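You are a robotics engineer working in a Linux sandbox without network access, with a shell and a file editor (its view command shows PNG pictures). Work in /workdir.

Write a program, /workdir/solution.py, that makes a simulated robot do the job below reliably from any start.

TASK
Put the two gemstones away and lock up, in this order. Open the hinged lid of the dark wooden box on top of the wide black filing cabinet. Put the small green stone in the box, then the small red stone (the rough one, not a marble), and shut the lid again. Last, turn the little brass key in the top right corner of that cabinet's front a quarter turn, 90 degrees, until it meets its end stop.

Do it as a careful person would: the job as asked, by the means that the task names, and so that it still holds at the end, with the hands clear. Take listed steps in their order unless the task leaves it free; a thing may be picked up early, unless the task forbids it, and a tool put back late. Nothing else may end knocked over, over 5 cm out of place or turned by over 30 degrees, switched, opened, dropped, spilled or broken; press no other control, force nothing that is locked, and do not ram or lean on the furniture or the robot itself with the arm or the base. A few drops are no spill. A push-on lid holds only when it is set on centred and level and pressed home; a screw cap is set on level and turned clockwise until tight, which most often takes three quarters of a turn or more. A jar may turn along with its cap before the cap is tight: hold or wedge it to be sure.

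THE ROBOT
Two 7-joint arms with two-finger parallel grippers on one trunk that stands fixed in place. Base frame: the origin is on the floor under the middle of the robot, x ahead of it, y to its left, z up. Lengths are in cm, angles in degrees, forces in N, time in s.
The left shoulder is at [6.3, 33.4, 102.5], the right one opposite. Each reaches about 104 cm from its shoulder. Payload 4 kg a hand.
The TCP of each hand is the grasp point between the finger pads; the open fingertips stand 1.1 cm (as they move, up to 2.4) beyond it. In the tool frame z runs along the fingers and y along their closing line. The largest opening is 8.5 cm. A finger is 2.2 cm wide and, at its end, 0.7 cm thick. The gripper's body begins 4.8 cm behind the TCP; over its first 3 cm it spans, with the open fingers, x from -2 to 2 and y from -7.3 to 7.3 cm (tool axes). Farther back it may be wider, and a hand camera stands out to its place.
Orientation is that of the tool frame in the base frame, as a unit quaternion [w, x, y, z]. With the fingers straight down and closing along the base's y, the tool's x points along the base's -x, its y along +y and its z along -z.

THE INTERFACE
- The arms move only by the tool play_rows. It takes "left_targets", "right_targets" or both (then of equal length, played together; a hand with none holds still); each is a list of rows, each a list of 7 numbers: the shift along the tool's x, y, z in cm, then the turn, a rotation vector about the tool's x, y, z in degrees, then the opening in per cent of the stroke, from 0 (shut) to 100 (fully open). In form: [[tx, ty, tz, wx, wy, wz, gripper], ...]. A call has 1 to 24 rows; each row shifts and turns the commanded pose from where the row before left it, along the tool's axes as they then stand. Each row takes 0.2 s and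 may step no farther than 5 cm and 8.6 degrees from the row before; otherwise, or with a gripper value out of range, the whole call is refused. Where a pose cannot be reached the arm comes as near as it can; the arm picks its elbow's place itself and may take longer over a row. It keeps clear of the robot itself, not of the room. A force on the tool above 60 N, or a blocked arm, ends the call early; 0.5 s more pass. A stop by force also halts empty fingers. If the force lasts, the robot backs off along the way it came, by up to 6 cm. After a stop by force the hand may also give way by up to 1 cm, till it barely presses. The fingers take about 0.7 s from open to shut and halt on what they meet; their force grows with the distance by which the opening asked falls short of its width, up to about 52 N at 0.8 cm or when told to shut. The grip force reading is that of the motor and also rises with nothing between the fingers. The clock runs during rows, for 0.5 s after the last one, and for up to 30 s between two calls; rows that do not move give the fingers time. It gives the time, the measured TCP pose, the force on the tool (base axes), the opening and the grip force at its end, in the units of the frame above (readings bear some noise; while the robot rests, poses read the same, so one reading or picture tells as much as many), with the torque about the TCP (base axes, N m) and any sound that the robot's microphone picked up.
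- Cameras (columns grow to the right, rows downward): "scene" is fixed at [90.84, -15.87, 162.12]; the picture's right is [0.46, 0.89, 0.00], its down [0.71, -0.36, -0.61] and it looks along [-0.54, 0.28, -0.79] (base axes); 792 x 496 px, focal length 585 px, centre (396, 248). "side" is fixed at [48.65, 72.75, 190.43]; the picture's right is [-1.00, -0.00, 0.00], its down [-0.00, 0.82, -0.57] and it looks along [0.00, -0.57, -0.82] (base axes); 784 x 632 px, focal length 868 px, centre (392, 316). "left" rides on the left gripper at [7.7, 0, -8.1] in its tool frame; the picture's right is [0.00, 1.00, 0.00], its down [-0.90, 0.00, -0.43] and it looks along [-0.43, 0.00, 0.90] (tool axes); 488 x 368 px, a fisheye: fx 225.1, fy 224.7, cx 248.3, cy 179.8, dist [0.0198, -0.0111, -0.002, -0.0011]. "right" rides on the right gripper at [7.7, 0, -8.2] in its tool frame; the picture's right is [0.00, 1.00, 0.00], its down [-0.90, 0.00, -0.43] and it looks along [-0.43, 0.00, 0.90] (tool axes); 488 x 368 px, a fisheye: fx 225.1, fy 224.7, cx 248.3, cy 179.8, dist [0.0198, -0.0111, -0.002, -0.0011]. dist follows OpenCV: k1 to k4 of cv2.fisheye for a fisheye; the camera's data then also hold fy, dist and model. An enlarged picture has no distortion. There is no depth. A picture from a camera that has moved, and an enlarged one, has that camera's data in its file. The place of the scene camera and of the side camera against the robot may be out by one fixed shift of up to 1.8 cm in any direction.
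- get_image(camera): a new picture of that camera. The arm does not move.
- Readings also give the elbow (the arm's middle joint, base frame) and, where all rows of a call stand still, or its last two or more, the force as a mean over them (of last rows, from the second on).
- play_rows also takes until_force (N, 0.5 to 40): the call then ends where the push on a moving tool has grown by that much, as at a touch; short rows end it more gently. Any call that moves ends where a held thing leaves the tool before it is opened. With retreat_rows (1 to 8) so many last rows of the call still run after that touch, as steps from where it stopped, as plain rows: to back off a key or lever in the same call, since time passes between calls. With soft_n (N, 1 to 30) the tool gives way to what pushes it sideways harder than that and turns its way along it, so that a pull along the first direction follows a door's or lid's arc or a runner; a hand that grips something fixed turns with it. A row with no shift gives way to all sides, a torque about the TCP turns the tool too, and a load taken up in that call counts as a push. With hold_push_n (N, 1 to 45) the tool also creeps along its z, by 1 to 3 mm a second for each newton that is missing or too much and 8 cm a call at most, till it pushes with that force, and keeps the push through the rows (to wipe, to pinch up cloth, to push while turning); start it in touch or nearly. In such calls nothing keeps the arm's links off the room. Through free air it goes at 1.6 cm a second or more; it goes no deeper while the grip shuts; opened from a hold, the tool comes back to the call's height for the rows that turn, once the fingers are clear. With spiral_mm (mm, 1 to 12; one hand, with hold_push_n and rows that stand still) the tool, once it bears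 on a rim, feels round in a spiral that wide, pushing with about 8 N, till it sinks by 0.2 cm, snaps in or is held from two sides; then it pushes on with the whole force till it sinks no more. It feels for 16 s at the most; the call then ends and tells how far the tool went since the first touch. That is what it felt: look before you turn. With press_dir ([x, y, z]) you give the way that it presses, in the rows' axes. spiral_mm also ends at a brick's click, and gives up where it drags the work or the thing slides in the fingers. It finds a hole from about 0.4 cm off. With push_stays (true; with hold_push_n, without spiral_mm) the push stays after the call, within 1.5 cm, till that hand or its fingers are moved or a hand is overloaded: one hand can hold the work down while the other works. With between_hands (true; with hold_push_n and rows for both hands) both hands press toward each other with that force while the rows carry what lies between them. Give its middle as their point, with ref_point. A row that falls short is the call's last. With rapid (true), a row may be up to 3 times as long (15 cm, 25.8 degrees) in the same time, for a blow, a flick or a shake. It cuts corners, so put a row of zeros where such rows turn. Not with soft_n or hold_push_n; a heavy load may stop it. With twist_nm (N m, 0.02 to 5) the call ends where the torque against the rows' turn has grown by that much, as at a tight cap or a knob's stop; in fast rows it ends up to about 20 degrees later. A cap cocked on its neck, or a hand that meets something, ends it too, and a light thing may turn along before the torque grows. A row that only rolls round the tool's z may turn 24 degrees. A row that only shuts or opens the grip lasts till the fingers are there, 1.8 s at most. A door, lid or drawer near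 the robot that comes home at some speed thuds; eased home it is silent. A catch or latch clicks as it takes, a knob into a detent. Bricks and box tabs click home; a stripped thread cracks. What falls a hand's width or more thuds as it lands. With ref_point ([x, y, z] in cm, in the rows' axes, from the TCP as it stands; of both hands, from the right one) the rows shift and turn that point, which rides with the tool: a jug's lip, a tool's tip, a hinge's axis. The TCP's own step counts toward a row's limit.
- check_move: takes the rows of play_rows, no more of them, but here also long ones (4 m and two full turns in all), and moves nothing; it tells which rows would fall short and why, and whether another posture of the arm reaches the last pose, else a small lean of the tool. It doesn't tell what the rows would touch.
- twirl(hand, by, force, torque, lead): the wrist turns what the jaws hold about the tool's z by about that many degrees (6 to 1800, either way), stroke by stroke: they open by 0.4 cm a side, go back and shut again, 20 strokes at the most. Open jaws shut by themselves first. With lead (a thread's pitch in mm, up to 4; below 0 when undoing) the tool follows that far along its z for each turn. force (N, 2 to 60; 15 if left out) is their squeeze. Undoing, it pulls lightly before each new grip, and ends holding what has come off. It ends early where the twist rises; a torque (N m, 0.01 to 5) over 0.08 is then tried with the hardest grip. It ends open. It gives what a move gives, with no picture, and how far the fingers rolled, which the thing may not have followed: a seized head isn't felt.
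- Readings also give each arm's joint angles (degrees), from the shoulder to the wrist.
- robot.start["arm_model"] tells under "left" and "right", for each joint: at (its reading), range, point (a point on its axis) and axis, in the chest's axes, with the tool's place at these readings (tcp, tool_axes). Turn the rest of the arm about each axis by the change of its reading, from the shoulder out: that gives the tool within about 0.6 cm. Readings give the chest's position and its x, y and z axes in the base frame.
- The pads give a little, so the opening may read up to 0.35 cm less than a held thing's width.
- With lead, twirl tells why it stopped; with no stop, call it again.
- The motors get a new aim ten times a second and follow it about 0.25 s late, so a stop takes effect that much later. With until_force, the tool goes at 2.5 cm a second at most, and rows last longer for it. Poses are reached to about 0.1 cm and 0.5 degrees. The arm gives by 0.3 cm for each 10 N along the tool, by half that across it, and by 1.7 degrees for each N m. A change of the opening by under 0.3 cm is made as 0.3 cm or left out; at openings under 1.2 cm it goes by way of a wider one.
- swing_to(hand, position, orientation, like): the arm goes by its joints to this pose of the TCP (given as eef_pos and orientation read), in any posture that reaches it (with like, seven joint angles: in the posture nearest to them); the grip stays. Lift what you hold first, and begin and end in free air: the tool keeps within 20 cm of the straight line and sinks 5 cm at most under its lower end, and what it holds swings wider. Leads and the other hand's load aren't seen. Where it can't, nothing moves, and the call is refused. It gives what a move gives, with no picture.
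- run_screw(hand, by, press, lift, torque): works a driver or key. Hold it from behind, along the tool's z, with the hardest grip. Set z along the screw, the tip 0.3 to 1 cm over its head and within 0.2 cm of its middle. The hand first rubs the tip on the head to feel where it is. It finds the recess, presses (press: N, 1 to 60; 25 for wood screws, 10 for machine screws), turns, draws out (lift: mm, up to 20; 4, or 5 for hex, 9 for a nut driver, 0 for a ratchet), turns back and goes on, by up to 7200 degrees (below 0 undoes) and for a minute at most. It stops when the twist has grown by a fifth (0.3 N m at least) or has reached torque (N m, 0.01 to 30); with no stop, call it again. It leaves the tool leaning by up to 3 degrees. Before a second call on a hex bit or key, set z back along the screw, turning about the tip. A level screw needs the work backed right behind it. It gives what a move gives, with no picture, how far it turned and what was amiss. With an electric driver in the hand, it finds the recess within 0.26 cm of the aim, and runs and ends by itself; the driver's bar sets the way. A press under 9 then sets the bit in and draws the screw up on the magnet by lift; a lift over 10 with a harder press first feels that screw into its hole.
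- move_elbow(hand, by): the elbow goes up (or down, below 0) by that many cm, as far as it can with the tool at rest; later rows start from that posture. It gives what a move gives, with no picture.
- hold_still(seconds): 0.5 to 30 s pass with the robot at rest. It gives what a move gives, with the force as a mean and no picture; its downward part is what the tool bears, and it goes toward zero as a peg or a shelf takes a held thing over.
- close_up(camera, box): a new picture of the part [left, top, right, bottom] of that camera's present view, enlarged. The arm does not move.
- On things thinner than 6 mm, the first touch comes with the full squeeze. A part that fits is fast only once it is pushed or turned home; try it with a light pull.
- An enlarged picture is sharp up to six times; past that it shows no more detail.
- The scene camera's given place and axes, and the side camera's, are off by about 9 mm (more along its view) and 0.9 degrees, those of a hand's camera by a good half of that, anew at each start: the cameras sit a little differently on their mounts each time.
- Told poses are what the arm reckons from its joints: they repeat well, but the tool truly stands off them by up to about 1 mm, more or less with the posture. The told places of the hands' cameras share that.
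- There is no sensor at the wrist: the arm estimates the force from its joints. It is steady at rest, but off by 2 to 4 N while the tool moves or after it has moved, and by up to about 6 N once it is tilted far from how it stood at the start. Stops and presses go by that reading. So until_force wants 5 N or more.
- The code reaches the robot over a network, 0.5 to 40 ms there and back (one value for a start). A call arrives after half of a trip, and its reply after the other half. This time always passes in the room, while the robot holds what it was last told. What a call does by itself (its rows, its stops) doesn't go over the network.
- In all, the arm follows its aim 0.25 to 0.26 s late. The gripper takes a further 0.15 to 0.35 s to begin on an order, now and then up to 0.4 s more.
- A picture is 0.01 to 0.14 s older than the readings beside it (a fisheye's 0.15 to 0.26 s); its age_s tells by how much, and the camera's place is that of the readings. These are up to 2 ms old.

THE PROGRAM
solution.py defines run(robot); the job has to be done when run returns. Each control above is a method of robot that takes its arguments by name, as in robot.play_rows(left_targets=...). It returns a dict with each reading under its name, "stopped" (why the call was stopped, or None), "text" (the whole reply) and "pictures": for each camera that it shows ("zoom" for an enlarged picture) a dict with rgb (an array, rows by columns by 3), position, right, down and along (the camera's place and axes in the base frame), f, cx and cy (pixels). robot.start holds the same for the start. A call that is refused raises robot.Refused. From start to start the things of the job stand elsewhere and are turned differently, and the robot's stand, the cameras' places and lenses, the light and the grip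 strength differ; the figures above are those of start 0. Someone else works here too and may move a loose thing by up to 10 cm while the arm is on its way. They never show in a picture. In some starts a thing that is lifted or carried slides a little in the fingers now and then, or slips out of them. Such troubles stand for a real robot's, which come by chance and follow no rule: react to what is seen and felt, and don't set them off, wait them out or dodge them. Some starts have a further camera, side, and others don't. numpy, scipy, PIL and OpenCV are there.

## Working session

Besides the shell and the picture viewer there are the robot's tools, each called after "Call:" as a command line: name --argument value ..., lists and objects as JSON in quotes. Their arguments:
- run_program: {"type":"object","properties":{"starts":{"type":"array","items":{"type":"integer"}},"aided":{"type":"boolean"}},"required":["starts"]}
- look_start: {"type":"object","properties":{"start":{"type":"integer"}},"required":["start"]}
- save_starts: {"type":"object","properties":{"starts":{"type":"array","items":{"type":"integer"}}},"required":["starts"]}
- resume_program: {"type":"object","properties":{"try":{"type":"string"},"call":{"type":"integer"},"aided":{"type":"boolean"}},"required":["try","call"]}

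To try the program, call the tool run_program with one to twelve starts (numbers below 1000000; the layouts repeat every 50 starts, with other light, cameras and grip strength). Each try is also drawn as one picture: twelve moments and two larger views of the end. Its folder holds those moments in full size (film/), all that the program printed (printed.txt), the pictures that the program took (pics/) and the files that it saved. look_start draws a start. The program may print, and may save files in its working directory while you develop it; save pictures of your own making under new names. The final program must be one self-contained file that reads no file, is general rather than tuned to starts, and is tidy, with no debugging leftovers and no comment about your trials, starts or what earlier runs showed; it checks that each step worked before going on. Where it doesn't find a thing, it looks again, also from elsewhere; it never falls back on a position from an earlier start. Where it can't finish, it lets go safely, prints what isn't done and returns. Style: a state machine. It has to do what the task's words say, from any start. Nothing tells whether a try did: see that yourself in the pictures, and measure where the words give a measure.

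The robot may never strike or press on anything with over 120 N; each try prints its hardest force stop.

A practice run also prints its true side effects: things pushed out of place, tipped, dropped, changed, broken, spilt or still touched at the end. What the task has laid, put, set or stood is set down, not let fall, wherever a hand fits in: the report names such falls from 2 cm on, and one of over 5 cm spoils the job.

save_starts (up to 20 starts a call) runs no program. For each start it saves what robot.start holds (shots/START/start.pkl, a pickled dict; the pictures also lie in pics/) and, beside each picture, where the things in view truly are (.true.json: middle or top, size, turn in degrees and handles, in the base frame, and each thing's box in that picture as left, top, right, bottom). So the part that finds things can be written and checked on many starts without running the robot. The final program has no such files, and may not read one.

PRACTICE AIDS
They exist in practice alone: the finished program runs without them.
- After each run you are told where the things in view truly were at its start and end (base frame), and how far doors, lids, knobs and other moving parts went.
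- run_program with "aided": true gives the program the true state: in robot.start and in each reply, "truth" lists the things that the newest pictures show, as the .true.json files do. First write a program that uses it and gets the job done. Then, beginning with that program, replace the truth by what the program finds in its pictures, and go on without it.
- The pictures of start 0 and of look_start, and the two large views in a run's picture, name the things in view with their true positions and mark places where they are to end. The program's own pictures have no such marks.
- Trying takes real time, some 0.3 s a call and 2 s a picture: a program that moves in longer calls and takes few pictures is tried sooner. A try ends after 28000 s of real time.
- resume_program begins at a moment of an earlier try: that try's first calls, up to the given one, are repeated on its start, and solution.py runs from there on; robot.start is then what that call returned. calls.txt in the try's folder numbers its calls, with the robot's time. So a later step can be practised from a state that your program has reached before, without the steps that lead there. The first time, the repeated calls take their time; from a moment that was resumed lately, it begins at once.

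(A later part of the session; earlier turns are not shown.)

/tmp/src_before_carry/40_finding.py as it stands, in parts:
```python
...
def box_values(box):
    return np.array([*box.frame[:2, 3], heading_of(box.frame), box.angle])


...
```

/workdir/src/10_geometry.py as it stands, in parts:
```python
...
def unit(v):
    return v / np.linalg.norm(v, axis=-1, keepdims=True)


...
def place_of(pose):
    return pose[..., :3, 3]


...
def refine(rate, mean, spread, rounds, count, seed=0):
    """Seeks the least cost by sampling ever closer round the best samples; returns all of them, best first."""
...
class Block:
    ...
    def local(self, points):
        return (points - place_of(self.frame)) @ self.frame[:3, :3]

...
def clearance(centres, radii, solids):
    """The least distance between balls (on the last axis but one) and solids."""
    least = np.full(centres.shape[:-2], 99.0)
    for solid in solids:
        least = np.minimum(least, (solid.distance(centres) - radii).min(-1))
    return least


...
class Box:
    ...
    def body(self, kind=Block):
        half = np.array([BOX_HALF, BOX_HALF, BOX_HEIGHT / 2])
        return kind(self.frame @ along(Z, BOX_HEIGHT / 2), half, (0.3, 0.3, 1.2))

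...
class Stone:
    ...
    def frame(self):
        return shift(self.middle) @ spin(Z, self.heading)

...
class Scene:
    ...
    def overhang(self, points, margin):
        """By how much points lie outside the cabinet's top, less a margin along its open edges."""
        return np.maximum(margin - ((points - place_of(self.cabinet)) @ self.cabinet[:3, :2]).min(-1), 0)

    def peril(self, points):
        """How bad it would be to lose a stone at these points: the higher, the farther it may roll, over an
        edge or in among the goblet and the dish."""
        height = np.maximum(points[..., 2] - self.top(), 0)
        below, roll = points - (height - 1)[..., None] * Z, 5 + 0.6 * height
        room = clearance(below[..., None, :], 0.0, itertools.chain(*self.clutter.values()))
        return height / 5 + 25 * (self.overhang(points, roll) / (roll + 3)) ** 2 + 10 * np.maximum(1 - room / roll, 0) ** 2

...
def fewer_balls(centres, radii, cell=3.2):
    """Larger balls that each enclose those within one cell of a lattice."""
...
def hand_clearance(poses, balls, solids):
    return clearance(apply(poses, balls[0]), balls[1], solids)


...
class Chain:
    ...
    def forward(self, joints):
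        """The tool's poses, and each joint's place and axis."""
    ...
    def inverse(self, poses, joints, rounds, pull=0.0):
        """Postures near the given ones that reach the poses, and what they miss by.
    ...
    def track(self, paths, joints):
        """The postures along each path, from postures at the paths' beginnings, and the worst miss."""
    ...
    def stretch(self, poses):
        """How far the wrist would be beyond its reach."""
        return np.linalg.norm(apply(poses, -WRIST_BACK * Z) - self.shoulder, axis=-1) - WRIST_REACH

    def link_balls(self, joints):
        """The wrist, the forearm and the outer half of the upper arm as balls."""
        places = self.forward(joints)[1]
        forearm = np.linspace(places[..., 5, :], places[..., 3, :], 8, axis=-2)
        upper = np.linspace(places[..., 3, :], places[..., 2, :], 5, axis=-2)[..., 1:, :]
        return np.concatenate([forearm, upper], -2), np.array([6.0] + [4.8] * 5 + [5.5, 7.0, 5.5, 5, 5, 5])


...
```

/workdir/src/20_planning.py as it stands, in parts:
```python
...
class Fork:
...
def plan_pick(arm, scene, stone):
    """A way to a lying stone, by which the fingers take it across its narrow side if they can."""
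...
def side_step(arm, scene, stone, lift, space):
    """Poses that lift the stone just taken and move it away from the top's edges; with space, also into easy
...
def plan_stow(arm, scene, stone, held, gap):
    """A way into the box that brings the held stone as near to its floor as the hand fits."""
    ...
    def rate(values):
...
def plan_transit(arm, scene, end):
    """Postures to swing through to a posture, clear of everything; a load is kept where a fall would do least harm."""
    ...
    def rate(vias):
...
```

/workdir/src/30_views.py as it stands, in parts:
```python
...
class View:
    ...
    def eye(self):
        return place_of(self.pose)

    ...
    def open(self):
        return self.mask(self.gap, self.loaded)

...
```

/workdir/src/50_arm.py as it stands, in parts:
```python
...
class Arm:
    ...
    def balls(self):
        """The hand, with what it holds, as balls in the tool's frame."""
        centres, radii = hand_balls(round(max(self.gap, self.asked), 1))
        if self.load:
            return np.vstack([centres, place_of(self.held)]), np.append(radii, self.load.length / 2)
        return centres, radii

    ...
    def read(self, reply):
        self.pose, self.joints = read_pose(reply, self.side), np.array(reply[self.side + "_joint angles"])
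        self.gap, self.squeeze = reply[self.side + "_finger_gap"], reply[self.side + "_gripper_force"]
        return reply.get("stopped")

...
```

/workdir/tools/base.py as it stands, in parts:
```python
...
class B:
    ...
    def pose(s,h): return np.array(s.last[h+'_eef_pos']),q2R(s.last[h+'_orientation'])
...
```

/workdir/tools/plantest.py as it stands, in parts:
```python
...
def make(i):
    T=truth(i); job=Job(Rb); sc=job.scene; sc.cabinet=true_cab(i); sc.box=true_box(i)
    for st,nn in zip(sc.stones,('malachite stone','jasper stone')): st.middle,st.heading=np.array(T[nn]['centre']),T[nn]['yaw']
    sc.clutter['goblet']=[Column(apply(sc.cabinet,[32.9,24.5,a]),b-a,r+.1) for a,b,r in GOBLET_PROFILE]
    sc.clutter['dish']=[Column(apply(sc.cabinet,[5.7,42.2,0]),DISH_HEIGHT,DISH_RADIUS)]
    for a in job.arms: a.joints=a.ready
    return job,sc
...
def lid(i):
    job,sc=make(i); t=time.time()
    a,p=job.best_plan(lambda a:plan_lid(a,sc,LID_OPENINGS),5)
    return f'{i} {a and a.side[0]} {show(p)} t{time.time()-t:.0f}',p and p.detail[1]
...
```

```bash
cd /workdir; cat src/40_finding.py
```

```text
# ---------------------------------------------------------------- finding the things

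BRIGHT, RED, YELLOW = range(3)


def standing(values, height=CABINET_HEIGHT):
    """Upright frames from rows of x, y and heading."""
    values = np.asarray(values, float)
    return shift(values[..., :3] * [1, 1, 0] + height * Z) @ spin(Z, values[..., 2])


def ramp(values, low, high):
    return np.clip((values - low) / (high - low), 0, 1)


def disc(diameter):
    return cv2.getStructuringElement(cv2.MORPH_ELLIPSE, (int(diameter) | 1,) * 2)


def opened(image, shape):
    return cv2.morphologyEx(image.astype(np.float32), cv2.MORPH_OPEN, shape)


def peaks(scores, count, apart):
    """The highest local maxima of a map, as (row, column)."""
    scores = scores.astype(np.float32)
    found = np.argwhere((scores >= cv2.dilate(scores, np.ones((apart, apart)))) & (scores > 0))
    return [tuple(spot) for spot in found[np.argsort(-scores[tuple(found.T)])[:count]]]


def carry(frames, edges):
    """Edges, given by their ends, carried by one frame or by many."""
    return apply(frames, edges.reshape(-1, 3)).reshape(frames.shape[:-2] + edges.shape)


def in_sight(view, edges, blocks=()):
    return view.sees(np.linspace(edges[:, 0], edges[:, 1], 3), blocks).all(0)


def over_top(cabinet, height, step, rim=0.0):
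    """A raster over the free part of the cabinet's top."""
    return plane(cabinet, np.arange(-rim, CABINET_DEPTH - TRAY_DEPTH + 1, step),
                 np.arange(-rim, CABINET_WIDTH + 0.5, step), height)


def find_cabinet(views):
    """The top's front right corner, from the dark cabinet's outline against the floor and the wall."""
    low, far, wide = -CABINET_HEIGHT, CABINET_DEPTH - TRAY_DEPTH, CABINET_WIDTH
    edges = pieces([[(0, 0, 0), (0, wide, 0)], [(0, 0, 0), (far, 0, 0)], [(0, 0, 0), (0, 0, low)],
                    [(0, 0, low), (0, wide, low)], [(0, 0, low), (far, 0, low)]], 8)
    middles, outward = edges.mean(1), np.repeat([Z - X, Z - Y, -X - Y, -2 * (X + Z), -2 * (Y + Z)], 8, axis=0)
    x, y = grid(np.arange(35, 80, 0.7), np.arange(-45, 10, 0.7))
    corners, score = np.stack([x, y, np.full(len(x), CABINET_HEIGHT)], -1)[:, None], 0
    for view in views:
        inner, outer = (view.at(view.soft_tones[..., BRIGHT], corners + middles + k * outward) for k in (-1.2, 1.2))
        seen = view.sees(corners + middles + outward) & view.sees(corners + middles - outward)
        score = score + (np.tanh((outer - inner) / 0.3) * seen).sum(-1)

    def outlines(values):
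        body = block_between(standing(values), (0, 0, low), (CABINET_DEPTH, wide, 0)).grown(-0.2)
        shown = [(view, edges[in_sight(view, carry(standing(values), edges), [body])]) for view in views]
        return [(view.tones, lambda trial, view=view, some=some: view.project(carry(standing(trial), some)))
                for view, some in shown]

    best = score.argmax()
    values, agreeing = fit_edges(outlines, [x[best], y[best], 0], [1.5, 1.5, 1.5], (5, 3, 2), contrast=0.2)
    return standing(values) if agreeing > 0.15 else None


def box_from(values):
    return Box(standing(values), values[..., 3])


def box_values(box):
    return np.array([*box.frame[:2, 3], heading_of(box.frame), box.angle])


def box_evidence(views, values):
    """How much the pictures look like a box with each of these places, headings and lid angles."""
    boxes = box_from(values)
    lids = boxes.lid_frame() @ shift(LID_MIDDLE)
    square = np.array([[-1, -1, 1], [1, -1, 1], [1, 1, 1], [-1, 1, 1], [-1, -1, 1.0]])
    square = pieces(np.stack([square[:-1], square[1:]], 1), 2)
    edges = np.concatenate([carry(lids, square * LID_HALF), carry(lids, square[:6] * LID_HALF * [1, 1, -1]),
                            carry(boxes.frame, square[:6] * [BOX_HALF, BOX_HALF, BOX_HEIGHT])], 1)
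    wood = apply(lids, plane(np.eye(4), *[np.linspace(-5.5, 5.5, 4)] * 2).reshape(-1, 3))
    tabs = apply(boxes.lid_frame(), TAB_MIDDLE + 0.15 * X)
    total = 0
    for view in views:
        steps = edge_steps(view.soft_tones, view.project(edges), 2.5 if view.lens is not None else 7)
        total = (total + 2 * (np.tanh(steps / 0.15) * view.sees(edges.mean(-2))).mean(-1)
                 + (np.tanh((view.at(view.soft_tones[..., RED], wood) - 0.03) / 0.08) * view.sees(wood)).mean(-1)
                 + 0.7 * ramp(view.at(view.soft_tones[..., YELLOW], tabs), 0.04, 0.2) * view.sees(tabs))
    return total / len(views)


def shown_edges(view, box):
    """The edges of the body, the lid and the tab that a view shows, each in its block's frame."""
    solid = [block.grown(-0.04 - 0.6 * max(block.rounding)) for block in box.blocks()]
    parts = [pieces(block.edges(view.eye, outline_only=count == 1), count) for block, count in zip(box.blocks(), (4, 7, 1))]
    if box.angle > 20:
        inner = pieces([[(BOX_HALF - BOX_WALL, y, BOX_HEIGHT / 2) for y in (-5.4, 5.4)]], 4)
        parts[0] = np.concatenate([parts[0], *carry(spin(Z, np.arange(0, 360, 90.0)), inner)])
    return [edges[in_sight(view, carry(block.frame, edges), solid)] for block, edges in zip(box.blocks(), parts)]


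def edge_pixels(view, parts, values, slip=(0, 0, 0)):
    """Where the edges lie in a view whose camera stands off its told place by slip."""
    edges = [carry(block.frame, edges) for block, edges in zip(box_from(values).blocks(), parts)]
    return view.project(np.concatenate(edges, -3), view.pose @ shift(slip))


def shows_tab(view, box):
    return view.sees(apply(box.tab().frame, np.outer([-1, 0, 1], Y)), [box.body(), box.lid()]).all()


def tab_contrast(view, box, values):
    """By how much a tab placed by the values is yellower than what lies round it, if the view shows the box's tab."""
    inner = np.outer([-1, 0, 1], Y)
    outer = pieces(box.tab().grown(0.35).edges(view.eye, outline_only=True), 2).mean(1)
    frames, yellow = box_from(values).tab().frame, view.tones[..., YELLOW]
    contrast = view.at(yellow, apply(frames, inner)).mean(-1) - view.at(yellow, apply(frames, outer)).mean(-1)
    return contrast * shows_tab(view, box)


def colour_score(views, box):
    """How well the colours suit a box: a brass tab on a lid of even, reddish wood."""
    lid, wood = box.lid(), []
    for view in views:
        points = plane(lid.frame, *[np.linspace(-6.3, 6.3, 7)] * 2, 0.8 * np.sign(lid.local(view.eye)[2]))
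        tones = view.at(view.soft_tones, points)[view.sees(points, [box.body().grown(-0.3)])]
        if len(tones) > 7:
            even = np.linalg.norm(tones - np.median(tones, 0), axis=1) < 0.2
            wood.append(np.mean(even * ramp(tones[:, RED] - tones[:, YELLOW], 0, 0.05)))
    brass = [ramp(tab_contrast(view, box, box_values(box)), 0.03, 0.2) for view in views if shows_tab(view, box)]
    return 0.15 * max(brass, default=0.5) + 0.2 * np.mean(wood or 0.5)


def fit_box(views, box, play):
    """Refines a box by the edges of its body, lid and tab; also gives a score, about 1 for a good fit.

    Each camera may stand a little off its told place, the more so the farther it is from the tab.
    """
    def pixels(k, parts, values):
        return edge_pixels(views[k], parts, values[:4], values[4 + 3 * k:7 + 3 * k])

    def outlines(values):
        shown = [shown_edges(view, box_from(values)) for view in views]
        return [(views[k].tones, functools.partial(pixels, k, [body, lid, np.tile(tab, (3, 1, 1))]))
                for k, (body, lid, tab) in enumerate(shown)]

    tab = place_of(box.tab().frame)
    slips = [0.002 * np.linalg.norm(view.eye - tab) * (X + Y) + 0.1 * Z for view in views]
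    reaches = np.geomspace(max(3, play * max(view.scale(tab) for view in views)), 1.5, 3)
    values, agreeing = fit_edges(outlines, np.pad(box_values(box), (0, 3 * len(views))),
                                 np.concatenate([[0.5, 0.5, 2.0, 3.0 if box.angle else 1e-3], *slips]), reaches)
    found = Box(standing(values), values[3] if box.angle else 0.0)
    possible = not box.angle or LID_STAYS[0] < found.angle < LID_STAYS[1]
    return found, possible * (agreeing + colour_score(views, found))


def fit_rough_box(views, guess):
    """As fit_box, from values that may be out by a few cm, and by quarter turns if the lid is shut."""
    def rate(values):
        return -box_evidence(views, values)

    values = refine(rate, guess, [1, 1, 5, 8 * (guess[3] > 0)], rounds=5, count=60)[0][0]
    turns = values + np.outer([0] if guess[3] else [0, 90, 180, 270], [0, 0, 1, 0])
    return fit_box(views, box_from(turns[rate(turns).argmin()]), 0.5)


def nearby_boxes(views, box, play=1.5):
    """Places near a box's that suit the views: first its tab is placed, then the box is swung about the tab."""
    shown = [shown_edges(view, box) for view in views]

    def rate(values, parts):
        total = 0
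        for view, edges in zip(views, shown):
            total = total + np.tanh(tab_contrast(view, box, values) / 0.15)
            edges = [some if wanted else some[:0] for some, wanted in zip(edges, parts)]
            if sum(map(len, edges)):
                width = max(1.5, 0.15 * view.scale(place_of(box.tab().frame)))
                total = total + 2 * np.tanh(edge_steps(view.tones, edge_pixels(view, edges, values), width) / 0.15).mean(-1)
        return total

    steps = np.linspace(-play, play, 25)
    moved = box_values(box) + np.stack(grid(steps, steps, [0], [0]), -1)
    scores = rate(moved, (False, True, True)) - 0.15 * len(views) * np.linalg.norm(moved - box_values(box), axis=1) / play
    for row, column in peaks(scores.reshape(25, 25) + 9, 3, 3):
        values = moved[25 * row + column]
        swung = values + np.stack(grid([0], [0], np.arange(-6, 6.1, 1), np.arange(-9, 9.1, 1) if box.angle else [0]), -1)
        swung[:, :2] += (place_of(box_from(values).tab().frame) - place_of(box_from(swung).tab().frame))[:, :2]
        yield box_from(swung[rate(swung, (True, True, True)).argmax()])


def best_fit(fits):
    return max(fits, key=lambda fit: fit[1])


def track_box(views, box, earlier=(), angles=()):
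    """The box, if it stands about as given, or with its lid near one of the angles.

    Unless it has been moved since, earlier views of it count too.
    """
    found, score = best_fit([fit_box(views, guess, 0.2) for guess in [box, *nearby_boxes(views, box)]]
                            + [fit_rough_box(views, [*box_values(box)[:3], angle]) for angle in angles])
    if earlier:
        unmoved = best_fit(fit_box([*views, *earlier], guess, 0.2) for guess in (box, found))[0]
        if fit_box(views, unmoved, 0.1)[1] > score - 0.12:
            found = unmoved
    return found if score > (0.58 if found.angle else 0.7) else None


def likely_boxes(views, scene, angle):
    """A few places and headings at which the lid would cover a patch of dark wood."""
    spots = over_top(scene.cabinet, 0, 1.5, rim=-3.0).reshape(-1, 3)
    spots = spots[clearance(spots[:, None] + Z, BOX_HALF - 1, scene.clutter.get("goblet", [])) > 0]
    index, headings = grid(np.arange(len(spots)), np.arange(0, 360 if angle else 90, 12.0))
    trials = np.column_stack([spots[index, :2], headings, np.full(len(index), angle)])
    across, sideways = grid(*[(-9, -5.5, 0, 5.5, 9)] * 2)
    beyond = np.maximum(abs(across), abs(sideways)) > 7
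    points = apply(box_from(trials).lid_frame() @ shift(LID_MIDDLE), np.stack([across, sideways, 0 * across], -1))
    wood = sum(ramp(view.at(view.soft_tones @ np.float32([0, 1, -1]) * view.open, points), 0, 0.08) for view in views)
    scores = wood[:, ~beyond].mean(1) - 0.6 * wood[:, beyond].mean(1)
    for _ in range(8):
        best = trials[scores.argmax()]
        scores[(np.abs((trials - best + 180) % 360 - 180) < [5, 5, 40, 1]).all(1)] = -9
        yield best


def find_box(views, scene, angles):
    """The box anywhere on the top, with its lid near one of these angles."""
    guesses = [guess for angle in angles for guess in likely_boxes(views, scene, angle)]
    guesses += [[*box_values(scene.box)[:3], angle] for angle in angles if scene.box]
    box, score = best_fit(fit_rough_box(views, guess) for guess in guesses)
    return box if score > (0.68 if box.angle else 0.78) else None


def find_goblet(views, scene):
    """The goblet, by the circle of its rim."""
    _, height, radius = GOBLET_PROFILE[-1]
    circle = apply(spin(Z, np.arange(0, 361, 15.0)), radius * X)
    edges = np.stack([circle[:-1], circle[1:]], 1)
    middles, score = over_top(scene.cabinet, height, 0.7).reshape(-1, 3), 0
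    for view in views:
        inner, outer = (view.at(view.soft_tones, middles[:, None] + k * circle) for k in (0.88, 1.17))
        score = score + (np.tanh((inner - outer).sum(-1) / 0.15) * view.sees(middles[:, None] + circle)).mean(-1)
    if score.max() < 0.8:
        return []

    def outlines(values):
        shown = [(view, edges[in_sight(view, edges + values)]) for view in views]
        return [(view.tones, lambda trial, view=view, some=some: view.project(some + trial)) for view, some in shown]

    foot = fit_edges(outlines, middles[score.argmax()], [0.6, 0.6, 0.01], (4, 2, 1.5))[0] - height * Z
    return [Column(foot + low * Z, high - low, radius + 0.1) for low, high, radius in GOBLET_PROFILE]


def find_dish(views, scene):
    """The yellow dish that holds the marbles."""
    points = over_top(scene.cabinet, DISH_HEIGHT - 0.5, 0.3)
    yellow = np.mean([ramp(view.at(view.tones[..., YELLOW] - 0.4 * np.abs(view.tones[..., RED]), points), 0.05, 0.15)
                      * view.sees(points) for view in views], 0)
    score = cv2.filter2D(yellow, -1, disc(23) / 400.0)
    spots = peaks(score - 0.22, 1, 9)
    return [Column(points[spot] - Z * (DISH_HEIGHT - 0.5), DISH_HEIGHT, DISH_RADIUS) for spot in spots]


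def colour_share(stone, tones, seen, step):
    return ramp(tones[..., RED], *stone.tint) * seen


def rock_share(stone, tones, seen, step):
    """The bare rock of a stone that lies upside down: mottled grey, with no brass or other colour next to it."""
    coloured = blur(np.maximum(tones[..., RED], tones[..., YELLOW]), 0.12 / step) > 0.13
    grey = cv2.erode((seen & ~coloured).astype(np.uint8), disc(1.9 / step), borderValue=0)
    down, across = np.gradient(blur(tones[..., BRIGHT], 0.13 / step), step) * grey
    a, b, c = (blur(product, 0.45 / step) for product in (down * down, down * across, across * across))
    mottling = np.sqrt(np.maximum((a + c) / 2 - np.hypot((a - c) / 2, b), 0))
    return ramp(mottling, 0.08, 0.2)


def spot_stone(views, stone, points, shown, step, upturned):
    """The place in a raster that most looks like the stone, if there is one; upturned is how to tell its rock."""
    for share in [colour_share] + [upturned] * (stone.on_rock and stone.handled and upturned is not None):
        shares = [share(stone, view.at(view.tones, points), shown(view), step) for view in views]
        scores = np.sort([blur(each.astype(np.float32), 0.9 / step) for each in shares], 0)
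        spots = peaks((scores[-1] > 0.35) * scores[-3:].sum(0), 1, 3)
        if spots:
            return points[spots[0]] + Z * (STONE_HEIGHT / 2 - 1.3)
    return None


def find_stone(views, scene, stone):
    """The middle of a stone that lies on the cabinet's top, outside the dish and the box."""
    points = over_top(scene.cabinet, 1.3, 0.25)
    free = clearance(points[..., None, :], 0.2, scene.clutter.get("dish", [])) > 0
    blocks = [scene.box.body().grown(0.3), scene.box.lid().grown(0.3)]
    return spot_stone(views, stone, points, lambda view: free & view.sees(points, blocks), 0.25, None)


def find_stowed(views, box, stone):
    """The middle of a stone that lies in the open box."""
    inner = np.arange(-6.2, 6.21, 0.1)
    points, screens = plane(box.frame, inner, inner, BOX_FLOOR + 1.3), box.walls() + [box.lid()]
    return spot_stone(views, stone, points, lambda view: view.sees(points, screens), 0.1, rock_share)


def stone_outline(view, scene, stone):
    """The outline of a stone that lies about where it was last seen: its colour and the pale rock round that."""
    step = 0.06
    points = plane(shift(stone.middle), *[np.arange(-6, 6, step)] * 2, -0.2)
    tones, seen = view.at(view.tones, points), view.sees(points, [scene.box.body(), scene.box.lid()])
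    seen &= clearance(points[..., None, :], -0.5, scene.clutter.get("dish", [])) > 0
    coloured = blur((ramp(tones[..., RED], *stone.tint) * seen).astype(np.float32), 2.0) > 0.35
    count, labels, sizes, middles = cv2.connectedComponentsWithStats(coloured.astype(np.uint8))
    patch = 1 + sizes[1:, cv2.CC_STAT_AREA].argmax() if count > 1 else None
    if not patch or not 0.2 < sizes[patch, cv2.CC_STAT_AREA] * step ** 2 / (stone.length * stone.width) < 1.6:
        return None
    rows, columns = np.indices(seen.shape)
    radius = np.hypot(columns - middles[patch, 0], rows - middles[patch, 1]) * step
    beside = cv2.morphologyEx(np.where(seen, tones[..., BRIGHT], 9), cv2.MORPH_OPEN, disc(3.0 / step))
    pale = (tones[..., BRIGHT] - beside > 0.13) & (radius < 0.65 * stone.length) & seen & stone.on_rock
    mask = cv2.morphologyEx((pale | (labels == patch)).astype(np.uint8), cv2.MORPH_OPEN, disc(0.4 / step))
    outlines = cv2.findContours(mask, cv2.RETR_EXTERNAL, cv2.CHAIN_APPROX_NONE)[0]
    hull = cv2.convexHull(max(outlines, key=cv2.contourArea))[:, 0]
    return points[hull[:, 1], hull[:, 0]] + 0.2 * Z


def measure_stone(view, scene, stone):
    """A stone's middle and the heading of its long side from close by, or None."""
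    outline = stone_outline(view, scene, stone)
    if outline is None:
        return None
    headings = np.arange(0, 180, 2.0)
    frames = spin(Z, headings)
    local = outline @ frames[:, :3, :3]
    best = np.ptp(local[..., 1], axis=1).argmin()
    return apply(frames[best], (local[best].min(0) + local[best].max(0)) / 2), headings[best]


def fit_key(views, key, play):
    """Refines the key by the edges of its bow; also gives the share of them that agree."""
    def key_from(values):
        return Key(standing([*values[:2], heading_of(key.frame)], values[2]), values[3])

    def pixels(view, edges, values):
        return view.project(carry(key_from(values).bow().frame, edges))

    def outlines(values):
        bow, found = key_from(values).bow(), []
        for view, image in zip(views, images):
            edges = pieces([ends for ends in bow.edges(view.eye) if np.ptp(ends[:, 1]) < 0.01], 3)
            found.append((image, functools.partial(pixels, view, edges[in_sight(view, carry(bow.frame, edges))])))
        return found

    images = [view.tones * np.float32([0.6, 0.5, 1.5]) for view in views]
    reaches = np.geomspace(max(3, play * max(view.scale(place_of(key.frame)) for view in views)), 1.5, 4)
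    values, agreeing = fit_edges(outlines, [*place_of(key.frame), key.angle], [0.4, 0.4, 0.4, 10], reaches)
    return key_from(values), agreeing


def track_key(views, key):
    """The key, from several guesses at its angle."""
    fits = [fit_key(views, replace(key, angle=key.angle + turn), play) for turn in (-8, 0, 8) for play in (0.12, 0.3)]
    return best_fit(fits)[0]


def find_key(views, cabinet):
    """The brass that stands out of the top right corner of the cabinet's front."""
    x, y, z = grid([-BOW_OUT], np.arange(0.5, 12, 0.25), np.arange(-8, -0.5, 0.25))
    points = apply(cabinet, np.stack([x, y, z], -1))
    seen = np.array([view.sees(points) for view in views])
    brass = np.array([ramp(view.at(view.soft_tones[..., YELLOW], points), 0.06, 0.3) for view in views])
    scores = (brass * seen).sum(0) / np.maximum(seen.sum(0), 2)
    if scores.max() < 0.25:
        return None
    middle = points[scores > 0.8 * scores.max()].mean(0)
    frame = standing([*middle[:2], heading_of(cabinet)], middle[2])
    key, agreeing = best_fit(fit_key(views, Key(frame, angle), 0.5) for angle in range(0, 91, 18))
    return track_key(views, key) if agreeing > 0.25 else None
```

```bash
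cd /workdir; grep -n -E "PICK_STONE|STOW_STONE|TROUBLE|RECOVER" runs/015_start6/log.txt | head -30; awk '/PICK_STONE/{c++} c>=2' runs/015_start6/log.txt | cut -c1-220 | head -50
```

```text
68:  98.1 #59 PICK_STONE
81: 114.4 #70 STOW_STONE
111: 152.3 #93 PICK_STONE
124: 166.2 #104 STOW_STONE
128: 170.8 #105 TROUBLE the right arm was stopped on its way (stopped (right hand): the held thing left the tool; the commanded pose is now the measured one)
129: 170.8 #105 RECOVER
159: 200.6 #126 TROUBLE the red stone is not in sight
160: 200.6 #126 RECOVER
189: 227.2 #146 TROUBLE the red stone is not in sight
190: 227.2 #146 RECOVER
220: 257.6 #167 TROUBLE the red stone is not in sight
221: 257.6 #167 RECOVER
252: 289.3 #189 TROUBLE the red stone is not in sight
253: 289.3 #189 RECOVER
286: 324.3 #212 TROUBLE the red stone is not in sight
288: 324.3 #212 RECOVER
 152.3 #93 PICK_STONE
 152.3 #93   plan_pick r  Plan c0.9 gap5.5 ((334.0), (20)) q[ 52.  73.   8.  20.  12.  82. -77.] red 0.2s 
 152.3 #93   plan_stow r  Plan c0.3 gap3.1 0.0013763155976100304 q[ 36.  60.   3.  36.  11.  82. -86.] red 0.6s 
 152.3 #93   plan_transit r  1 0.2s 
 155.1 #94   .swing r [61. 18. 83.] dq 1 
 156.3 #95   .rows r 1 g65 F [2.2, -0.1, -0.1] T [-0.09, 0.27, -0.03] gap 5.53 0.0 
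 157.3 #97   find_stone  [23] [63.93 16.25 72.92] red true [63.9, 16.4, 72.9] 151.0 0.0s 
 158.9 #98   .rows r 4 g65 F [0.8, -0.1, -1.0] T [0.0, 0.02, 0.01] gap 5.53 0.2 
 160.6 #99   .rows r 6 g65 F [0.7, 1.2, 0.1] T [-0.17, 0.07, 0.04] gap 5.53 0.1 
 161.7 #101   find_stone  [24] [63.93 16.25 72.92] red true [63.9, 16.4, 72.9] 151.0 0.0s 
 162.9 #102   .rows r 1 g48 F [0.9, 0.5, -0.2] T [-0.09, 0.07, 0.1] gap 4.12 0.1 
 164.2 #103   .rows r 1 g0 F [0.7, 0.7, 0.0] T [-0.13, 0.07, 0.08] gap 3.12 48.6 
 166.2 #104   .rows r 6 g0 F [0.8, 0.8, -3.1] T [-0.05, -0.06, 0.13] gap 3.12 47.8 
 166.2 #104 STOW_STONE
 166.2 #104   plan_stow r  Plan c0.3 gap3.1 0.0009950819700927545 q[ 37.  59.   9.  39.   4.  79. -87.] red 0.7s 
 166.2 #104   plan_transit r  3 2.1s 
 170.8 #105   .swing r [ 65.  18. 104.] dq 3 stopped (right hand): the held thing left the tool; the commanded pose is now the measured one
 170.8 #105 TROUBLE the right arm was stopped on its way (stopped (right hand): the held thing left the tool; the commanded pose is now the measured one)
 170.8 #105 RECOVER
 171.8 #106 INSPECT
 171.8 #106   plan_look r  Plan c3.1 gap0.0 5 q[26. 37.  5. 52. -6. 83. 17.] 0.1s 
 171.8 #106   plan_transit r  1 0.0s 
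 177.6 #107   .swing r [ 62.  -7. 106.] dq 2 
 179.3 #108   .rows r 1 g100 F [2.8, -1.7, -1.3] T [0.35, 0.37, 0.15] gap 8.52 0.0 
 180.4 #111   track_box  [25] Box true[66.3  0.9 -7.  98.1] err[-0.1  0.1  0.4 -0.6] tab[0.03 0.04 0.01] 1.8s score [0.86]
 180.4 #111   find_stowed  [26] [67.33  4.08 73.67] green true [67.3, 4.1, 73.6] 11.0 0.0s 
 180.4 #111   find_stowed  [27] None red true [49.0, -1.5, 0.9] -69.0 0.0s 
 180.4 #111 LOCATE_STONE
 180.4 #111   plan_look r  Plan c4.9 gap0.0 1 q[ 24.  36.   1.  58. -11.  55.  19.] 0.7s 
 180.4 #111   plan_transit r  1 0.0s 
 185.1 #112   .swing r [ 70.   0. 109.] dq 1 
 186.2 #114   find_stone  [28] None red true [49.0, -1.5, 0.9] -69.0 0.0s 
 186.2 #114   plan_look r  Plan c6.3 gap0.0 2 q[41. 40. -3. 64. -8. 47. 19.] 0.3s 
 186.2 #114   plan_transit r  1 0.0s 
 188.1 #115   .swing r [ 56.  20. 101.] dq 1 
 189.1 #117   find_stone  [29] None red true [49.0, -1.5, 0.9] -69.0 0.0s 
 189.1 #117   plan_look r  Plan c7.4 gap0.0 0 q[44.  5.  7. 99.  2. 36. -4.] 0.2s 
 189.1 #117   plan_transit r  1 0.0s 
 191.7 #118   .swing r [ 50.  -1. 113.] dq 0 
 192.7 #120   find_stone  [30] None red true [49.0, -1.5, 0.9] -69.0 0.1s 
 192.7 #120   plan_look r  Plan c8.1 gap0.0 3 q[ 17.  25.   5.  62.   1.  75. -11.] 0.2s 
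 192.7 #120   plan_transit r  1 0.0s 
 195.8 #121   .swing r [ 64. -20. 113.] dq 0 
 196.8 #123   find_stone  [31] None red true [49.0, -1.5, 0.9] -69.0 0.1s 
 196.8 #123   plan_look r  Plan c7.4 gap0.0 0 q[ 50.  39.  -1.  27.   6.  89. -12.] 0.2s 
 196.8 #123   plan_transit r  1 0.0s 
 199.6 #124   .swing r [ 52.  18. 121.] dq 2 
 200.6 #126   find_stone  [32] None red true [49.0, -1.5, 0.9] -69.0 0.1s 
 200.6 #126 TROUBLE the red stone is not in sight
 200.6 #126 RECOVER
```

```bash
cd /workdir; cat tools/plantest.py | head -60; time python3 tools/carrytest.py 6 15 11 17 20 23
```

```text
exec(open('/workdir/tools/dev.py').read())
for kv in os.environ.get('SET','').split(): exec(kv)
class Rb: start=pickle.load(open('/workdir/shots/0/start.pkl','rb'))
def make(i):
    T=truth(i); job=Job(Rb); sc=job.scene; sc.cabinet=true_cab(i); sc.box=true_box(i)
    for st,nn in zip(sc.stones,('malachite stone','jasper stone')): st.middle,st.heading=np.array(T[nn]['centre']),T[nn]['yaw']
    sc.clutter['goblet']=[Column(apply(sc.cabinet,[32.9,24.5,a]),b-a,r+.1) for a,b,r in GOBLET_PROFILE]
    sc.clutter['dish']=[Column(apply(sc.cabinet,[5.7,42.2,0]),DISH_HEIGHT,DISH_RADIUS)]
    for a in job.arms: a.joints=a.ready
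    return job,sc
def show(p):
    if not p: return None
    d,tg=p.detail
    return f"c{p.cost:.1f} to{tg} "+(f"PINCH r{d.roll:.0f} l{d.lean} p{np.array(d.pitches)} b{d.bite}" if isinstance(d,Pinch) else f"FORK r{d.roll:.0f} y{d.yaw}")
def lid(i):
    job,sc=make(i); t=time.time()
    a,p=job.best_plan(lambda a:plan_lid(a,sc,LID_OPENINGS),5)
    return f'{i} {a and a.side[0]} {show(p)} t{time.time()-t:.0f}',p and p.detail[1]
def rest(i):
    job,sc=make(i); t=time.time(); sc.box.angle=float(os.environ.get('ANGLE',97)); out=[]
    for st in sc.stones:
        r=[]
        for a in job.arms:
            p=plan_pick(a,sc,st)
            if not p: r.append(a.side[0]+':-'); q=None; continue
            held=np.linalg.inv(p.poses[-1])@st.frame()
            q=plan_stow(a,sc,st,held,st.breadth(p.detail[0]+90))
            r.append(f"{a.side[0]}:c{p.cost:.1f} t{p.detail[1]} k{(p.detail[0]-st.heading+90)%180-90:.0f} "+(f"s{q.cost:.1f} lift{q.detail:.1f}" if q else 's-'))
            if q and p.cost+q.cost<6: break
        if q: st.middle=apply(q.poses[-1],place_of(held))
        out.append(' '.join(r))
    return f"{i} {' || '.join(out)} t{time.time()-t:.0f}",0
if __name__=='__main__':
    import multiprocessing as mp
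    for l,_ in mp.Pool(2).imap(globals()[sys.argv[1]],[int(x) for x in sys.argv[2:]] or range(40)): print(l,flush=True)
 6 n4 L 63 zmax 35 zmean 24 over7 room2.3 dq  90 t2 | n3 L 59 zmax 34 zmean 24 over0 room1.9 dq  51 t2
15 n4 L 55 zmax 29 zmean 22 over11 room2.4 dq  88 t2 | n4 L 57 zmax 33 zmean 23 over7 room1.8 dq 122 t2
11 n4 L 62 zmax 34 zmean 22 over3 room2.7 dq  70 t2 | n4 L 59 zmax 36 zmean 25 over5 room3.3 dq 118 t2
17 n4 L 30 zmax 21 zmean 14 over0 room2.2 dq  50 t2 | n4 L 55 zmax 34 zmean 24 over6 room0.7 dq  78 t2
20 n4 L 49 zmax 32 zmean 23 over3 room2.3 dq  95 t2 | n4 L 31 zmax 18 zmean 14 over0 room1.7 dq  51 t2
23 n4 L 29 zmax 18 zmean 12 over0 room2.4 dq  56 t2 | n4 L 63 zmax 37 zmean 25 over4 room1.8 dq  86 t2
real	0m20.122s
user	0m37.102s
sys	0m1.108s
```

```bash
cd /workdir; cat > /tmp/c6.py <<'EOF'
exec(open('/workdir/tools/plantest.py').read().split("if __name__")[0])
def setup(i,k):
    job,sc=make(i); sc.box.angle=97.; st=sc.stones[k]
    a=job.right; a.load=None; a.joints=a.ready; p=plan_pick(a,sc,st)
    a.joints=a.chain.track(p.poses[None],p.joints[None])[0][0,-1]; a.pose=p.poses[-1]; a.gap=a.asked=st.width
    a.load,a.held=st,np.linalg.inv(p.poses[-1])@st.frame(); st.middle=None
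    lp=side_step(a,sc,st,4.5,0.) or list(p.poses[2::-1])
    a.joints=a.chain.track(np.array(lp)[None],a.joints[None])[0][0,-1]; a.pose=lp[-1]
    q=plan_stow(a,sc,st,a.held,a.gap)
    return job,sc,a,q
for i,k in ((6,0),(6,1),(15,0),(15,1),(11,0),(11,1),(17,1),(20,0),(23,1)):
    job,sc,a,q=setup(i,k)
    B=sc.box; loc=lambda p: B.body().local(p)+[0,0,5]
    T=q.poses[0]
    print(i,k,'box',box_values(B).round(),'from',loc(place_of(a.pose)).round(),'z',(B.frame[:3,:3].T@a.pose[:3,2]).round(1),'x',(B.frame[:3,:3].T@a.pose[:3,0]).round(1),'to',loc(place_of(T)).round(),'z',(B.frame[:3,:3].T@T[:3,2]).round(1),'x',(B.frame[:3,:3].T@T[:3,0]).round(1),
      'lid room',hand_clearance(T,a.balls(),[B.lid()]).round(1),hand_clearance(T,fewer_balls(*a.balls()),[B.lid()]).round(1),'shoulder',loc(a.chain.shoulder).round(),'stretch',a.chain.stretch(T).round())
EOF
python3 /tmp/c6.py
```

```text
6 0 box [66.  1. -7. 97.] from [-12.  11.   7.] z [ 0.2 -0.2 -0.9] x [-0.7  0.7 -0.3] to [ 0. -0. 18.] z [-0.2  0.3 -0.9] x [-0.6  0.7  0.3] lid room 4.6 3.6 shoulder [-55. -42.  30.] stretch -1.0
6 1 box [66.  1. -7. 97.] from [-5. 15.  7.] z [ 0.3 -0.1 -0.9] x [ 0.9 -0.2  0.3] to [-0.  1. 18.] z [ 0.2 -0.2 -1. ] x [ 0.7 -0.7  0.3] lid room 2.0 1.4 shoulder [-55. -42.  30.] stretch -1.0
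15 0 box [ 62.  -1. -88.  97.] from [-20.   8.   7.] z [-0.1  0.3 -0.9] x [-0.4  0.8  0.3] to [ 2. -1. 17.] z [-0.2  0.3 -0.9] x [-0.6  0.7  0.4] lid room 6.2 5.2 shoulder [ 31. -57.  30.] stretch -19.0
15 1 box [ 62.  -1. -88.  97.] from [-17.   2.   7.] z [ 0.   0.2 -1. ] x [0.1 1.  0.2] to [ 1.  1. 18.] z [ 0.2  0.1 -1. ] x [0.7 0.7 0.2] lid room 4.0 3.3 shoulder [ 31. -57.  30.] stretch -7.0
11 0 box [ 68.  -6. -80.  97.] from [-19.  11.   7.] z [ 0.1  0.5 -0.9] x [0.1 0.9 0.5] to [ 2. -1. 18.] z [-0.3  0.1 -1. ] x [ 0.7  0.7 -0.1] lid room 6.6 5.7 shoulder [ 16. -65.  30.] stretch -10.0
11 1 box [ 68.  -6. -80.  97.] from [-24.   5.   7.] z [-0.3  0.1 -0.9] x [-0.9  0.3  0.3] to [ 1. -1. 17.] z [-0.2  0.3 -0.9] x [-0.6  0.7  0.3] lid room 5.5 4.6 shoulder [ 16. -65.  30.] stretch -14.0
17 1 box [77. -6.  4. 97.] from [-10.  11.   7.] z [ 0.1 -0.3 -0.9] x [-0.4  0.9 -0.3] to [ 0.  0. 18.] z [ 0.2  0.2 -1. ] x [0.7 0.7 0.3] lid room 2.6 2.0 shoulder [-72. -22.  30.] stretch -2.0
20 0 box [ 72.  -9. -36.  97.] from [-14.  14.   7.] z [ 0.5  0.  -0.9] x [0.9 0.  0.5] to [-0.  0. 18.] z [-0.2  0.2 -1. ] x [0.7 0.7 0. ] lid room 4.5 3.5 shoulder [-38. -59.  30.] stretch -3.0
23 1 box [68.  0. -1. 97.] from [-9. 12.  7.] z [ 0.3 -0.1 -0.9] x [-0.9  0.4 -0.3] to [-1. -1. 17.] z [ 0.2  0.2 -1. ] x [0.7 0.6 0.3] lid room 1.3 0.7 shoulder [-62. -35.  30.] stretch -10.0
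```

```bash
cd /workdir; cat > /tmp/c7.py <<'EOF'
exec(open('/tmp/c6.py').read().split("for i,k in")[0])
_lv=low_vias
def low_vias(chain,begin,end,top,rate):
    global RATE
    RATE=rate
    ends = place_of(chain.forward(np.array([begin, end]))[0])
    aside, parts = unit(np.cross(ends[1] - ends[0], Z) + 1e-6 * X), np.array([0.3, 0.6, 0.85])
    def vias(values):
        values = values.reshape(-1, 4)
        joints = begin + values[:, 3:].clip(0, 1) * (end - begin)
        poses = chain.forward(joints)[0]
        poses[:, :3, 3] = values[:, :3]
        return chain.inverse(poses, joints, 4)[0].reshape(-1, len(parts), 7)
    out=[]
    for heights in ((6,10,16),(18,28,28)):
      places = (ends[0] + np.outer(parts, ends[1] - ends[0])) * [1, 1, 0] + np.outer(np.add(heights, top), Z)
      for bow in (-20,-10,0,10,20) if heights[0]==6 else (0,):
        g=np.column_stack([places + np.outer([0.8, 1, 0.6], bow * aside), parts]).ravel()
        v,c=refine(lambda values: rate(vias(values)), g,[4, 4, 3, 0.15] * len(parts), rounds=14, count=120)
        print('  ',heights[0],bow,'c0 %.0f'%rate(vias(g[None]))[0],'c %.0f'%c[0],np.array([np.r_[loc(r[:3]),r[3]] for r in v[0].reshape(-1,4)]).round(1).tolist())
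        out.append(v[0])
    return vias(np.array(out))
for i,k in ((6,1),(15,0),(11,1),(23,1)):
    job,sc,a,q=setup(i,k)
    B=sc.box; loc=lambda p: B.body().local(p)+[0,0,5]
    print(i,k,'from',loc(place_of(a.pose)).round(),'to',loc(place_of(q.poses[0])).round(),a.joints.round(),q.joints.round(),'goblet',loc(sc.clutter['goblet'][0].foot).round())
    plan_transit(a,sc,q.joints)
EOF
time python3 /tmp/c7.py
```

```text
6 1 from [-5. 15.  7.] to [-0.  1. 18.] [ 51.  73.  14.  28.   6.  71. -68.] [ 40.  67.  16.  22.   1.  93. -84.] goblet [16. 13.  0.]
   6 -20 c0 844 c 67 [[2.7, 9.5, 14.8, -0.0], [6.1, 2.6, 17.3, 0.3], [1.4, -2.7, 18.3, 1.2]]
   6 -10 c0 722 c 34 [[-3.9, 16.9, 8.3, -0.1], [3.4, 8.5, 19.0, -0.7], [7.0, 2.0, 21.0, 0.3]]
   6 0 c0 271 c 60 [[-1.6, 13.4, 11.0, -0.0], [0.8, 7.0, 16.3, 0.3], [-0.3, 4.5, 16.5, 0.7]]
   6 10 c0 363 c 70 [[-2.7, 15.4, 11.7, -0.1], [5.9, -1.8, 21.9, 0.5], [-1.1, -1.2, 21.7, 0.7]]
   6 20 c0 421 c 113 [[-17.1, 11.0, 11.2, 0.0], [-15.5, 12.9, 10.6, 0.1], [-5.0, 12.4, 27.2, -0.0]]
   18 0 c0 239 c 63 [[-2.6, 15.6, 11.4, -0.2], [0.1, 3.0, 24.5, 0.2], [-1.7, 3.5, 25.7, 0.5]]
15 0 from [-20.   8.   7.] to [ 2. -1. 17.] [ 42.  77.   3.  19.   2.  64. -14.] [ 32.  38.  10.  88. -23.  36.  34.] goblet [-12.  27.   0.]
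   6 -20 c0 265 c 242 [[-2.9, 21.9, 8.6, 0.1], [-1.1, 17.4, 11.7, 0.4], [2.1, 10.9, 10.3, 0.8]]
   6 -10 c0 391 c 236 [[-16.6, 12.2, 9.4, 0.6], [-1.1, 18.6, 5.4, 0.7], [1.1, 3.6, 11.9, 1.0]]
   6 0 c0 423 c 153 [[-9.7, 5.7, 38.2, 0.0], [3.6, 6.7, 18.0, 1.2], [0.2, -1.1, 15.2, 0.8]]
   6 10 c0 401 c 187 [[-22.4, -6.1, 9.3, 0.7], [-16.2, -14.8, 13.9, 0.9], [-5.2, -12.7, 16.9, 0.8]]
   6 20 c0 274 c 185 [[-22.0, -4.3, 9.0, -0.2], [-16.6, -14.2, 15.0, 0.5], [-5.7, -13.2, 18.7, 0.8]]
   18 0 c0 391 c 67 [[-20.2, 5.4, 21.4, 0.4], [-9.3, 9.0, 31.1, 0.5], [-0.0, 7.3, 26.5, 1.0]]
11 1 from [-24.   5.   7.] to [ 1. -1. 17.] [ 32.  81. -20.  13.   6.  73.  46.] [ 13.  44. -11.  73.  -0.  47.  32.] goblet [-13.  29.   0.]
   6 -20 c0 1022 c 345 [[-5.1, 13.5, 8.5, 0.8], [2.0, 14.5, 11.8, 0.6], [0.2, 14.0, 15.7, 0.8]]
   6 -10 c0 411 c 100 [[-31.2, 5.3, 3.3, 0.4], [-29.0, 3.3, 9.0, 1.3], [-7.4, 4.2, 34.8, 1.2]]
   6 0 c0 433 c 196 [[-23.9, 3.5, 13.6, 1.4], [-8.4, -13.6, 38.8, -0.1], [-0.8, 1.9, 23.2, 1.3]]
   6 10 c0 413 c 198 [[-21.5, -1.8, 17.9, -0.4], [-13.5, -13.7, 26.2, 1.7], [-2.8, -12.2, 21.9, 1.2]]
   6 20 c0 317 c 218 [[-19.8, -10.3, 9.4, 0.1], [-15.5, -15.3, 13.0, 0.6], [-4.3, -12.7, 16.7, 1.0]]
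   18 0 c0 286 c 80 [[-22.5, 3.4, 16.4, 0.1], [-10.9, 4.4, 31.3, 0.9], [-2.3, 4.1, 30.7, 0.9]]
23 1 from [-9. 12.  7.] to [-1. -1. 17.] [48. 63. -1. 52. 23. 61. 98.] [22. 48. -4. 63. -6. 53. 20.] goblet [15.  7.  0.]
   6 -20 c0 770 c 31 [[-8.2, 16.8, 9.4, -0.2], [1.8, 13.6, 14.3, 1.5], [1.7, 8.6, 20.4, 1.4]]
   6 -10 c0 260 c 23 [[-9.7, 13.4, 7.2, -0.1], [-1.8, 15.2, 13.5, 0.7], [3.2, 0.9, 17.6, 1.0]]
   6 0 c0 405 c 30 [[-12.8, 14.5, 6.5, 0.0], [-1.7, 13.0, 13.5, 0.5], [1.0, 10.8, 20.4, 0.9]]
   6 10 c0 365 c 164 [[-18.4, 8.5, 8.7, -0.0], [-18.9, -12.6, 21.3, 0.4], [2.3, -20.4, 14.0, 0.9]]
   6 20 c0 406 c 141 [[-18.3, 8.1, 6.2, -0.1], [-20.4, -13.6, 16.8, 0.5], [-2.4, -15.2, 23.5, 1.4]]
   18 0 c0 360 c 38 [[-7.3, 17.9, 11.8, 0.3], [-1.4, 9.6, 24.8, 0.8], [-1.8, 8.7, 25.7, 1.2]]
real	1m9.023s
user	1m4.223s
sys	0m4.650s
```

```bash
cd /workdir; cat > /tmp/c8.py <<'EOF'
exec(open('/tmp/c6.py').read().split("for i,k in")[0])
MODE=sys.argv[1]
def transit(arm, scene, end):
    chain, begin = arm.chain, arm.joints
    balls, solids, parts = fewer_balls(*arm.balls()), scene.solids() + arm.chain.trunk, np.linspace(0, 1, 11)[1:, None]
    def rooms(joints):
        hand = hand_clearance(chain.forward(joints)[0], balls, solids)
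        return np.minimum(hand, clearance(*chain.link_balls(joints), solids))
    def terms(vias):
        routes = np.array([[begin, *some, end] for some in vias])
        joints = (routes[:, :-1, None] + parts * np.diff(routes, axis=1)[:, :, None]).reshape(len(routes), -1, 7)
        joints = np.concatenate([routes[:, :1], joints], 1)
        tool = place_of(chain.forward(joints)[0])
        from_ends = [np.abs(joints - posture).max(-1) for posture in (begin, end)]
        wanted = np.minimum.reduce([np.full(joints.shape[:2], 2.2)] + [r + d / 8 for r, d in zip(at_ends, from_ends)])
        lack = np.maximum(wanted - rooms(joints), 0)
        steps = np.linalg.norm(np.diff(tool, axis=1), axis=-1) / 10 + np.abs(np.diff(joints, axis=1)).max(-1) / 60
        return lack, steps * (1 + scene.peril(tool[:, 1:])), steps, tool
    at_ends = rooms(np.array([begin, end])) - 0.1
    def true(v):
        l,c,s,t=terms(v); return c.sum(1)+60*l.max(1)
    def smooth(v):
        l,c,s,t=terms(v); return c.sum(1)+15*l.max(1)+12*(l[:,1:]*s).sum(1)
    top=scene.top()
    ends = place_of(chain.forward(np.array([begin, end]))[0])
    aside, ps = unit(np.cross(ends[1] - ends[0], Z) + 1e-6 * X), np.array([0.3, 0.6, 0.85])
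    def vias(values):
        values = values.reshape(-1, 4)
        joints = begin + values[:, 3:].clip(0, 1) * (end - begin)
        poses = chain.forward(joints)[0]
        poses[:, :3, 3] = values[:, :3]
        return chain.inverse(poses, joints, 4)[0].reshape(-1, 3, 7)
    def guess(heights,bow):
        places = (ends[0] + np.outer(ps, ends[1] - ends[0])) * [1, 1, 0] + np.outer(np.add(heights, top), Z)
        return np.column_stack([places + np.outer([0.8, 1, 0.6], bow * aside), ps]).ravel()
    if MODE in('old','smooth'):
        r=true if MODE=='old' else smooth
        V=low_vias(chain,begin,end,top,r)
    if MODE=='gn':
        vals=np.array([guess((8,14,17),b) for b in (-16,-8,0,8,16)]+[guess((18,28,28),0)])
        sc=np.tile([1,1,1,0.06],3); probes=np.vstack([np.zeros(12),np.diag(sc)*0.3])
        def res(v):
            l,c,s,t=terms(vias(v)); return np.concatenate([l*wl,np.sqrt(c)],1)
        for it in range(14):
            wl=np.interp(it,[0,13],[1.5,6])
            R=res((vals[:,None]+probes).reshape(-1,12)).reshape(len(vals),13,-1)
            J=(R[:,1:]-R[:,:1])/0.3
            step=-np.linalg.solve(J@np.swapaxes(J,1,2)+0.4*np.eye(12),(J@R[:,0,:,None]))[...,0]
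            vals=vals+step*np.minimum(1,4/np.abs(step).max(1,keepdims=True))*sc
        V=vias(vals)
    l,c,s,t=terms(V); tot=true(V); b=tot.argmin()
    return tot[b],l[b].max(),t[b,:,2].max()-72,scene.overhang(t[b],5).max()
def one(ik):
    try: job,sc,a,q=setup(*ik)
    except Exception as e: return None
    if not q: return None
    t=time.process_time(); r=transit(a,sc,q.joints); return (*ik,*r,time.process_time()-t)
import multiprocessing as mp
R=np.array([r for r in mp.Pool(2).map(one,[(i,k) for i in range(40) for k in (0,1)]) if r])
np.save(f'/tmp/c8_{MODE}.npy',R)
print(MODE,len(R),'mean cost %.1f'%R[:,2].mean(),'median %.1f'%np.median(R[:,2]),'lack>.3',(R[:,3]>.3).sum(),'high',(R[:,4]>25).sum(),'t %.1f'%R[:,6].mean())
print([(int(r[0]),int(r[1]),int(r[2]),round(r[3],1),int(r[4])) for r in R.tolist() if r[4]>25 or r[3]>.3])
EOF
export OMP_NUM_THREADS=1 OPENBLAS_NUM_THREADS=1; for m in old smooth gn; do python3 /tmp/c8.py $m; done
```

```text
old 77 mean cost 38.8 median 23.3 lack>.3 1 high 12 t 2.1
[(0, 0, 146, 0.0, 28), (0, 1, 97, 0.0, 32), (6, 0, 148, 0.0, 34), (6, 1, 68, 0.9, 17), (11, 0, 110, 0.0, 33), (11, 1, 158, 0.0, 32), (14, 0, 64, 0.0, 29), (15, 0, 161, 0.0, 29), (15, 1, 158, 0.0, 30), (17, 1, 105, 0.1, 32), (20, 0, 106, 0.0, 31), (26, 0, 85, 0.0, 33), (26, 1, 67, 0.0, 29)]
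smooth 77 mean cost 33.6 median 21.8 lack>.3 4 high 11 t 2.1
[(0, 0, 126, 0.2, 31), (0, 1, 88, 0.0, 32), (6, 0, 124, 0.4, 34), (6, 1, 60, 0.7, 23), (11, 0, 97, 0.0, 32), (11, 1, 73, 0.0, 32), (14, 0, 72, 0.0, 30), (15, 0, 72, 0.0, 32), (15, 1, 115, 0.0, 31), (20, 0, 108, 0.1, 31), (26, 0, 86, 0.3, 30), (26, 1, 99, 0.6, 31)]
gn 77 mean cost 42.3 median 20.9 lack>.3 11 high 9 t 1.6
[(0, 0, 184, 0.4, 19), (0, 1, 105, 1.1, 26), (6, 0, 220, 1.1, 33), (11, 0, 115, 0.4, 31), (11, 1, 100, 0.6, 29), (14, 0, 76, 0.1, 30), (15, 0, 174, 2.0, 29), (17, 1, 199, 2.0, 35), (19, 0, 37, 0.4, 17), (20, 0, 165, 0.5, 31), (26, 0, 127, 0.7, 35), (26, 1, 178, 0.5, 18)]
```

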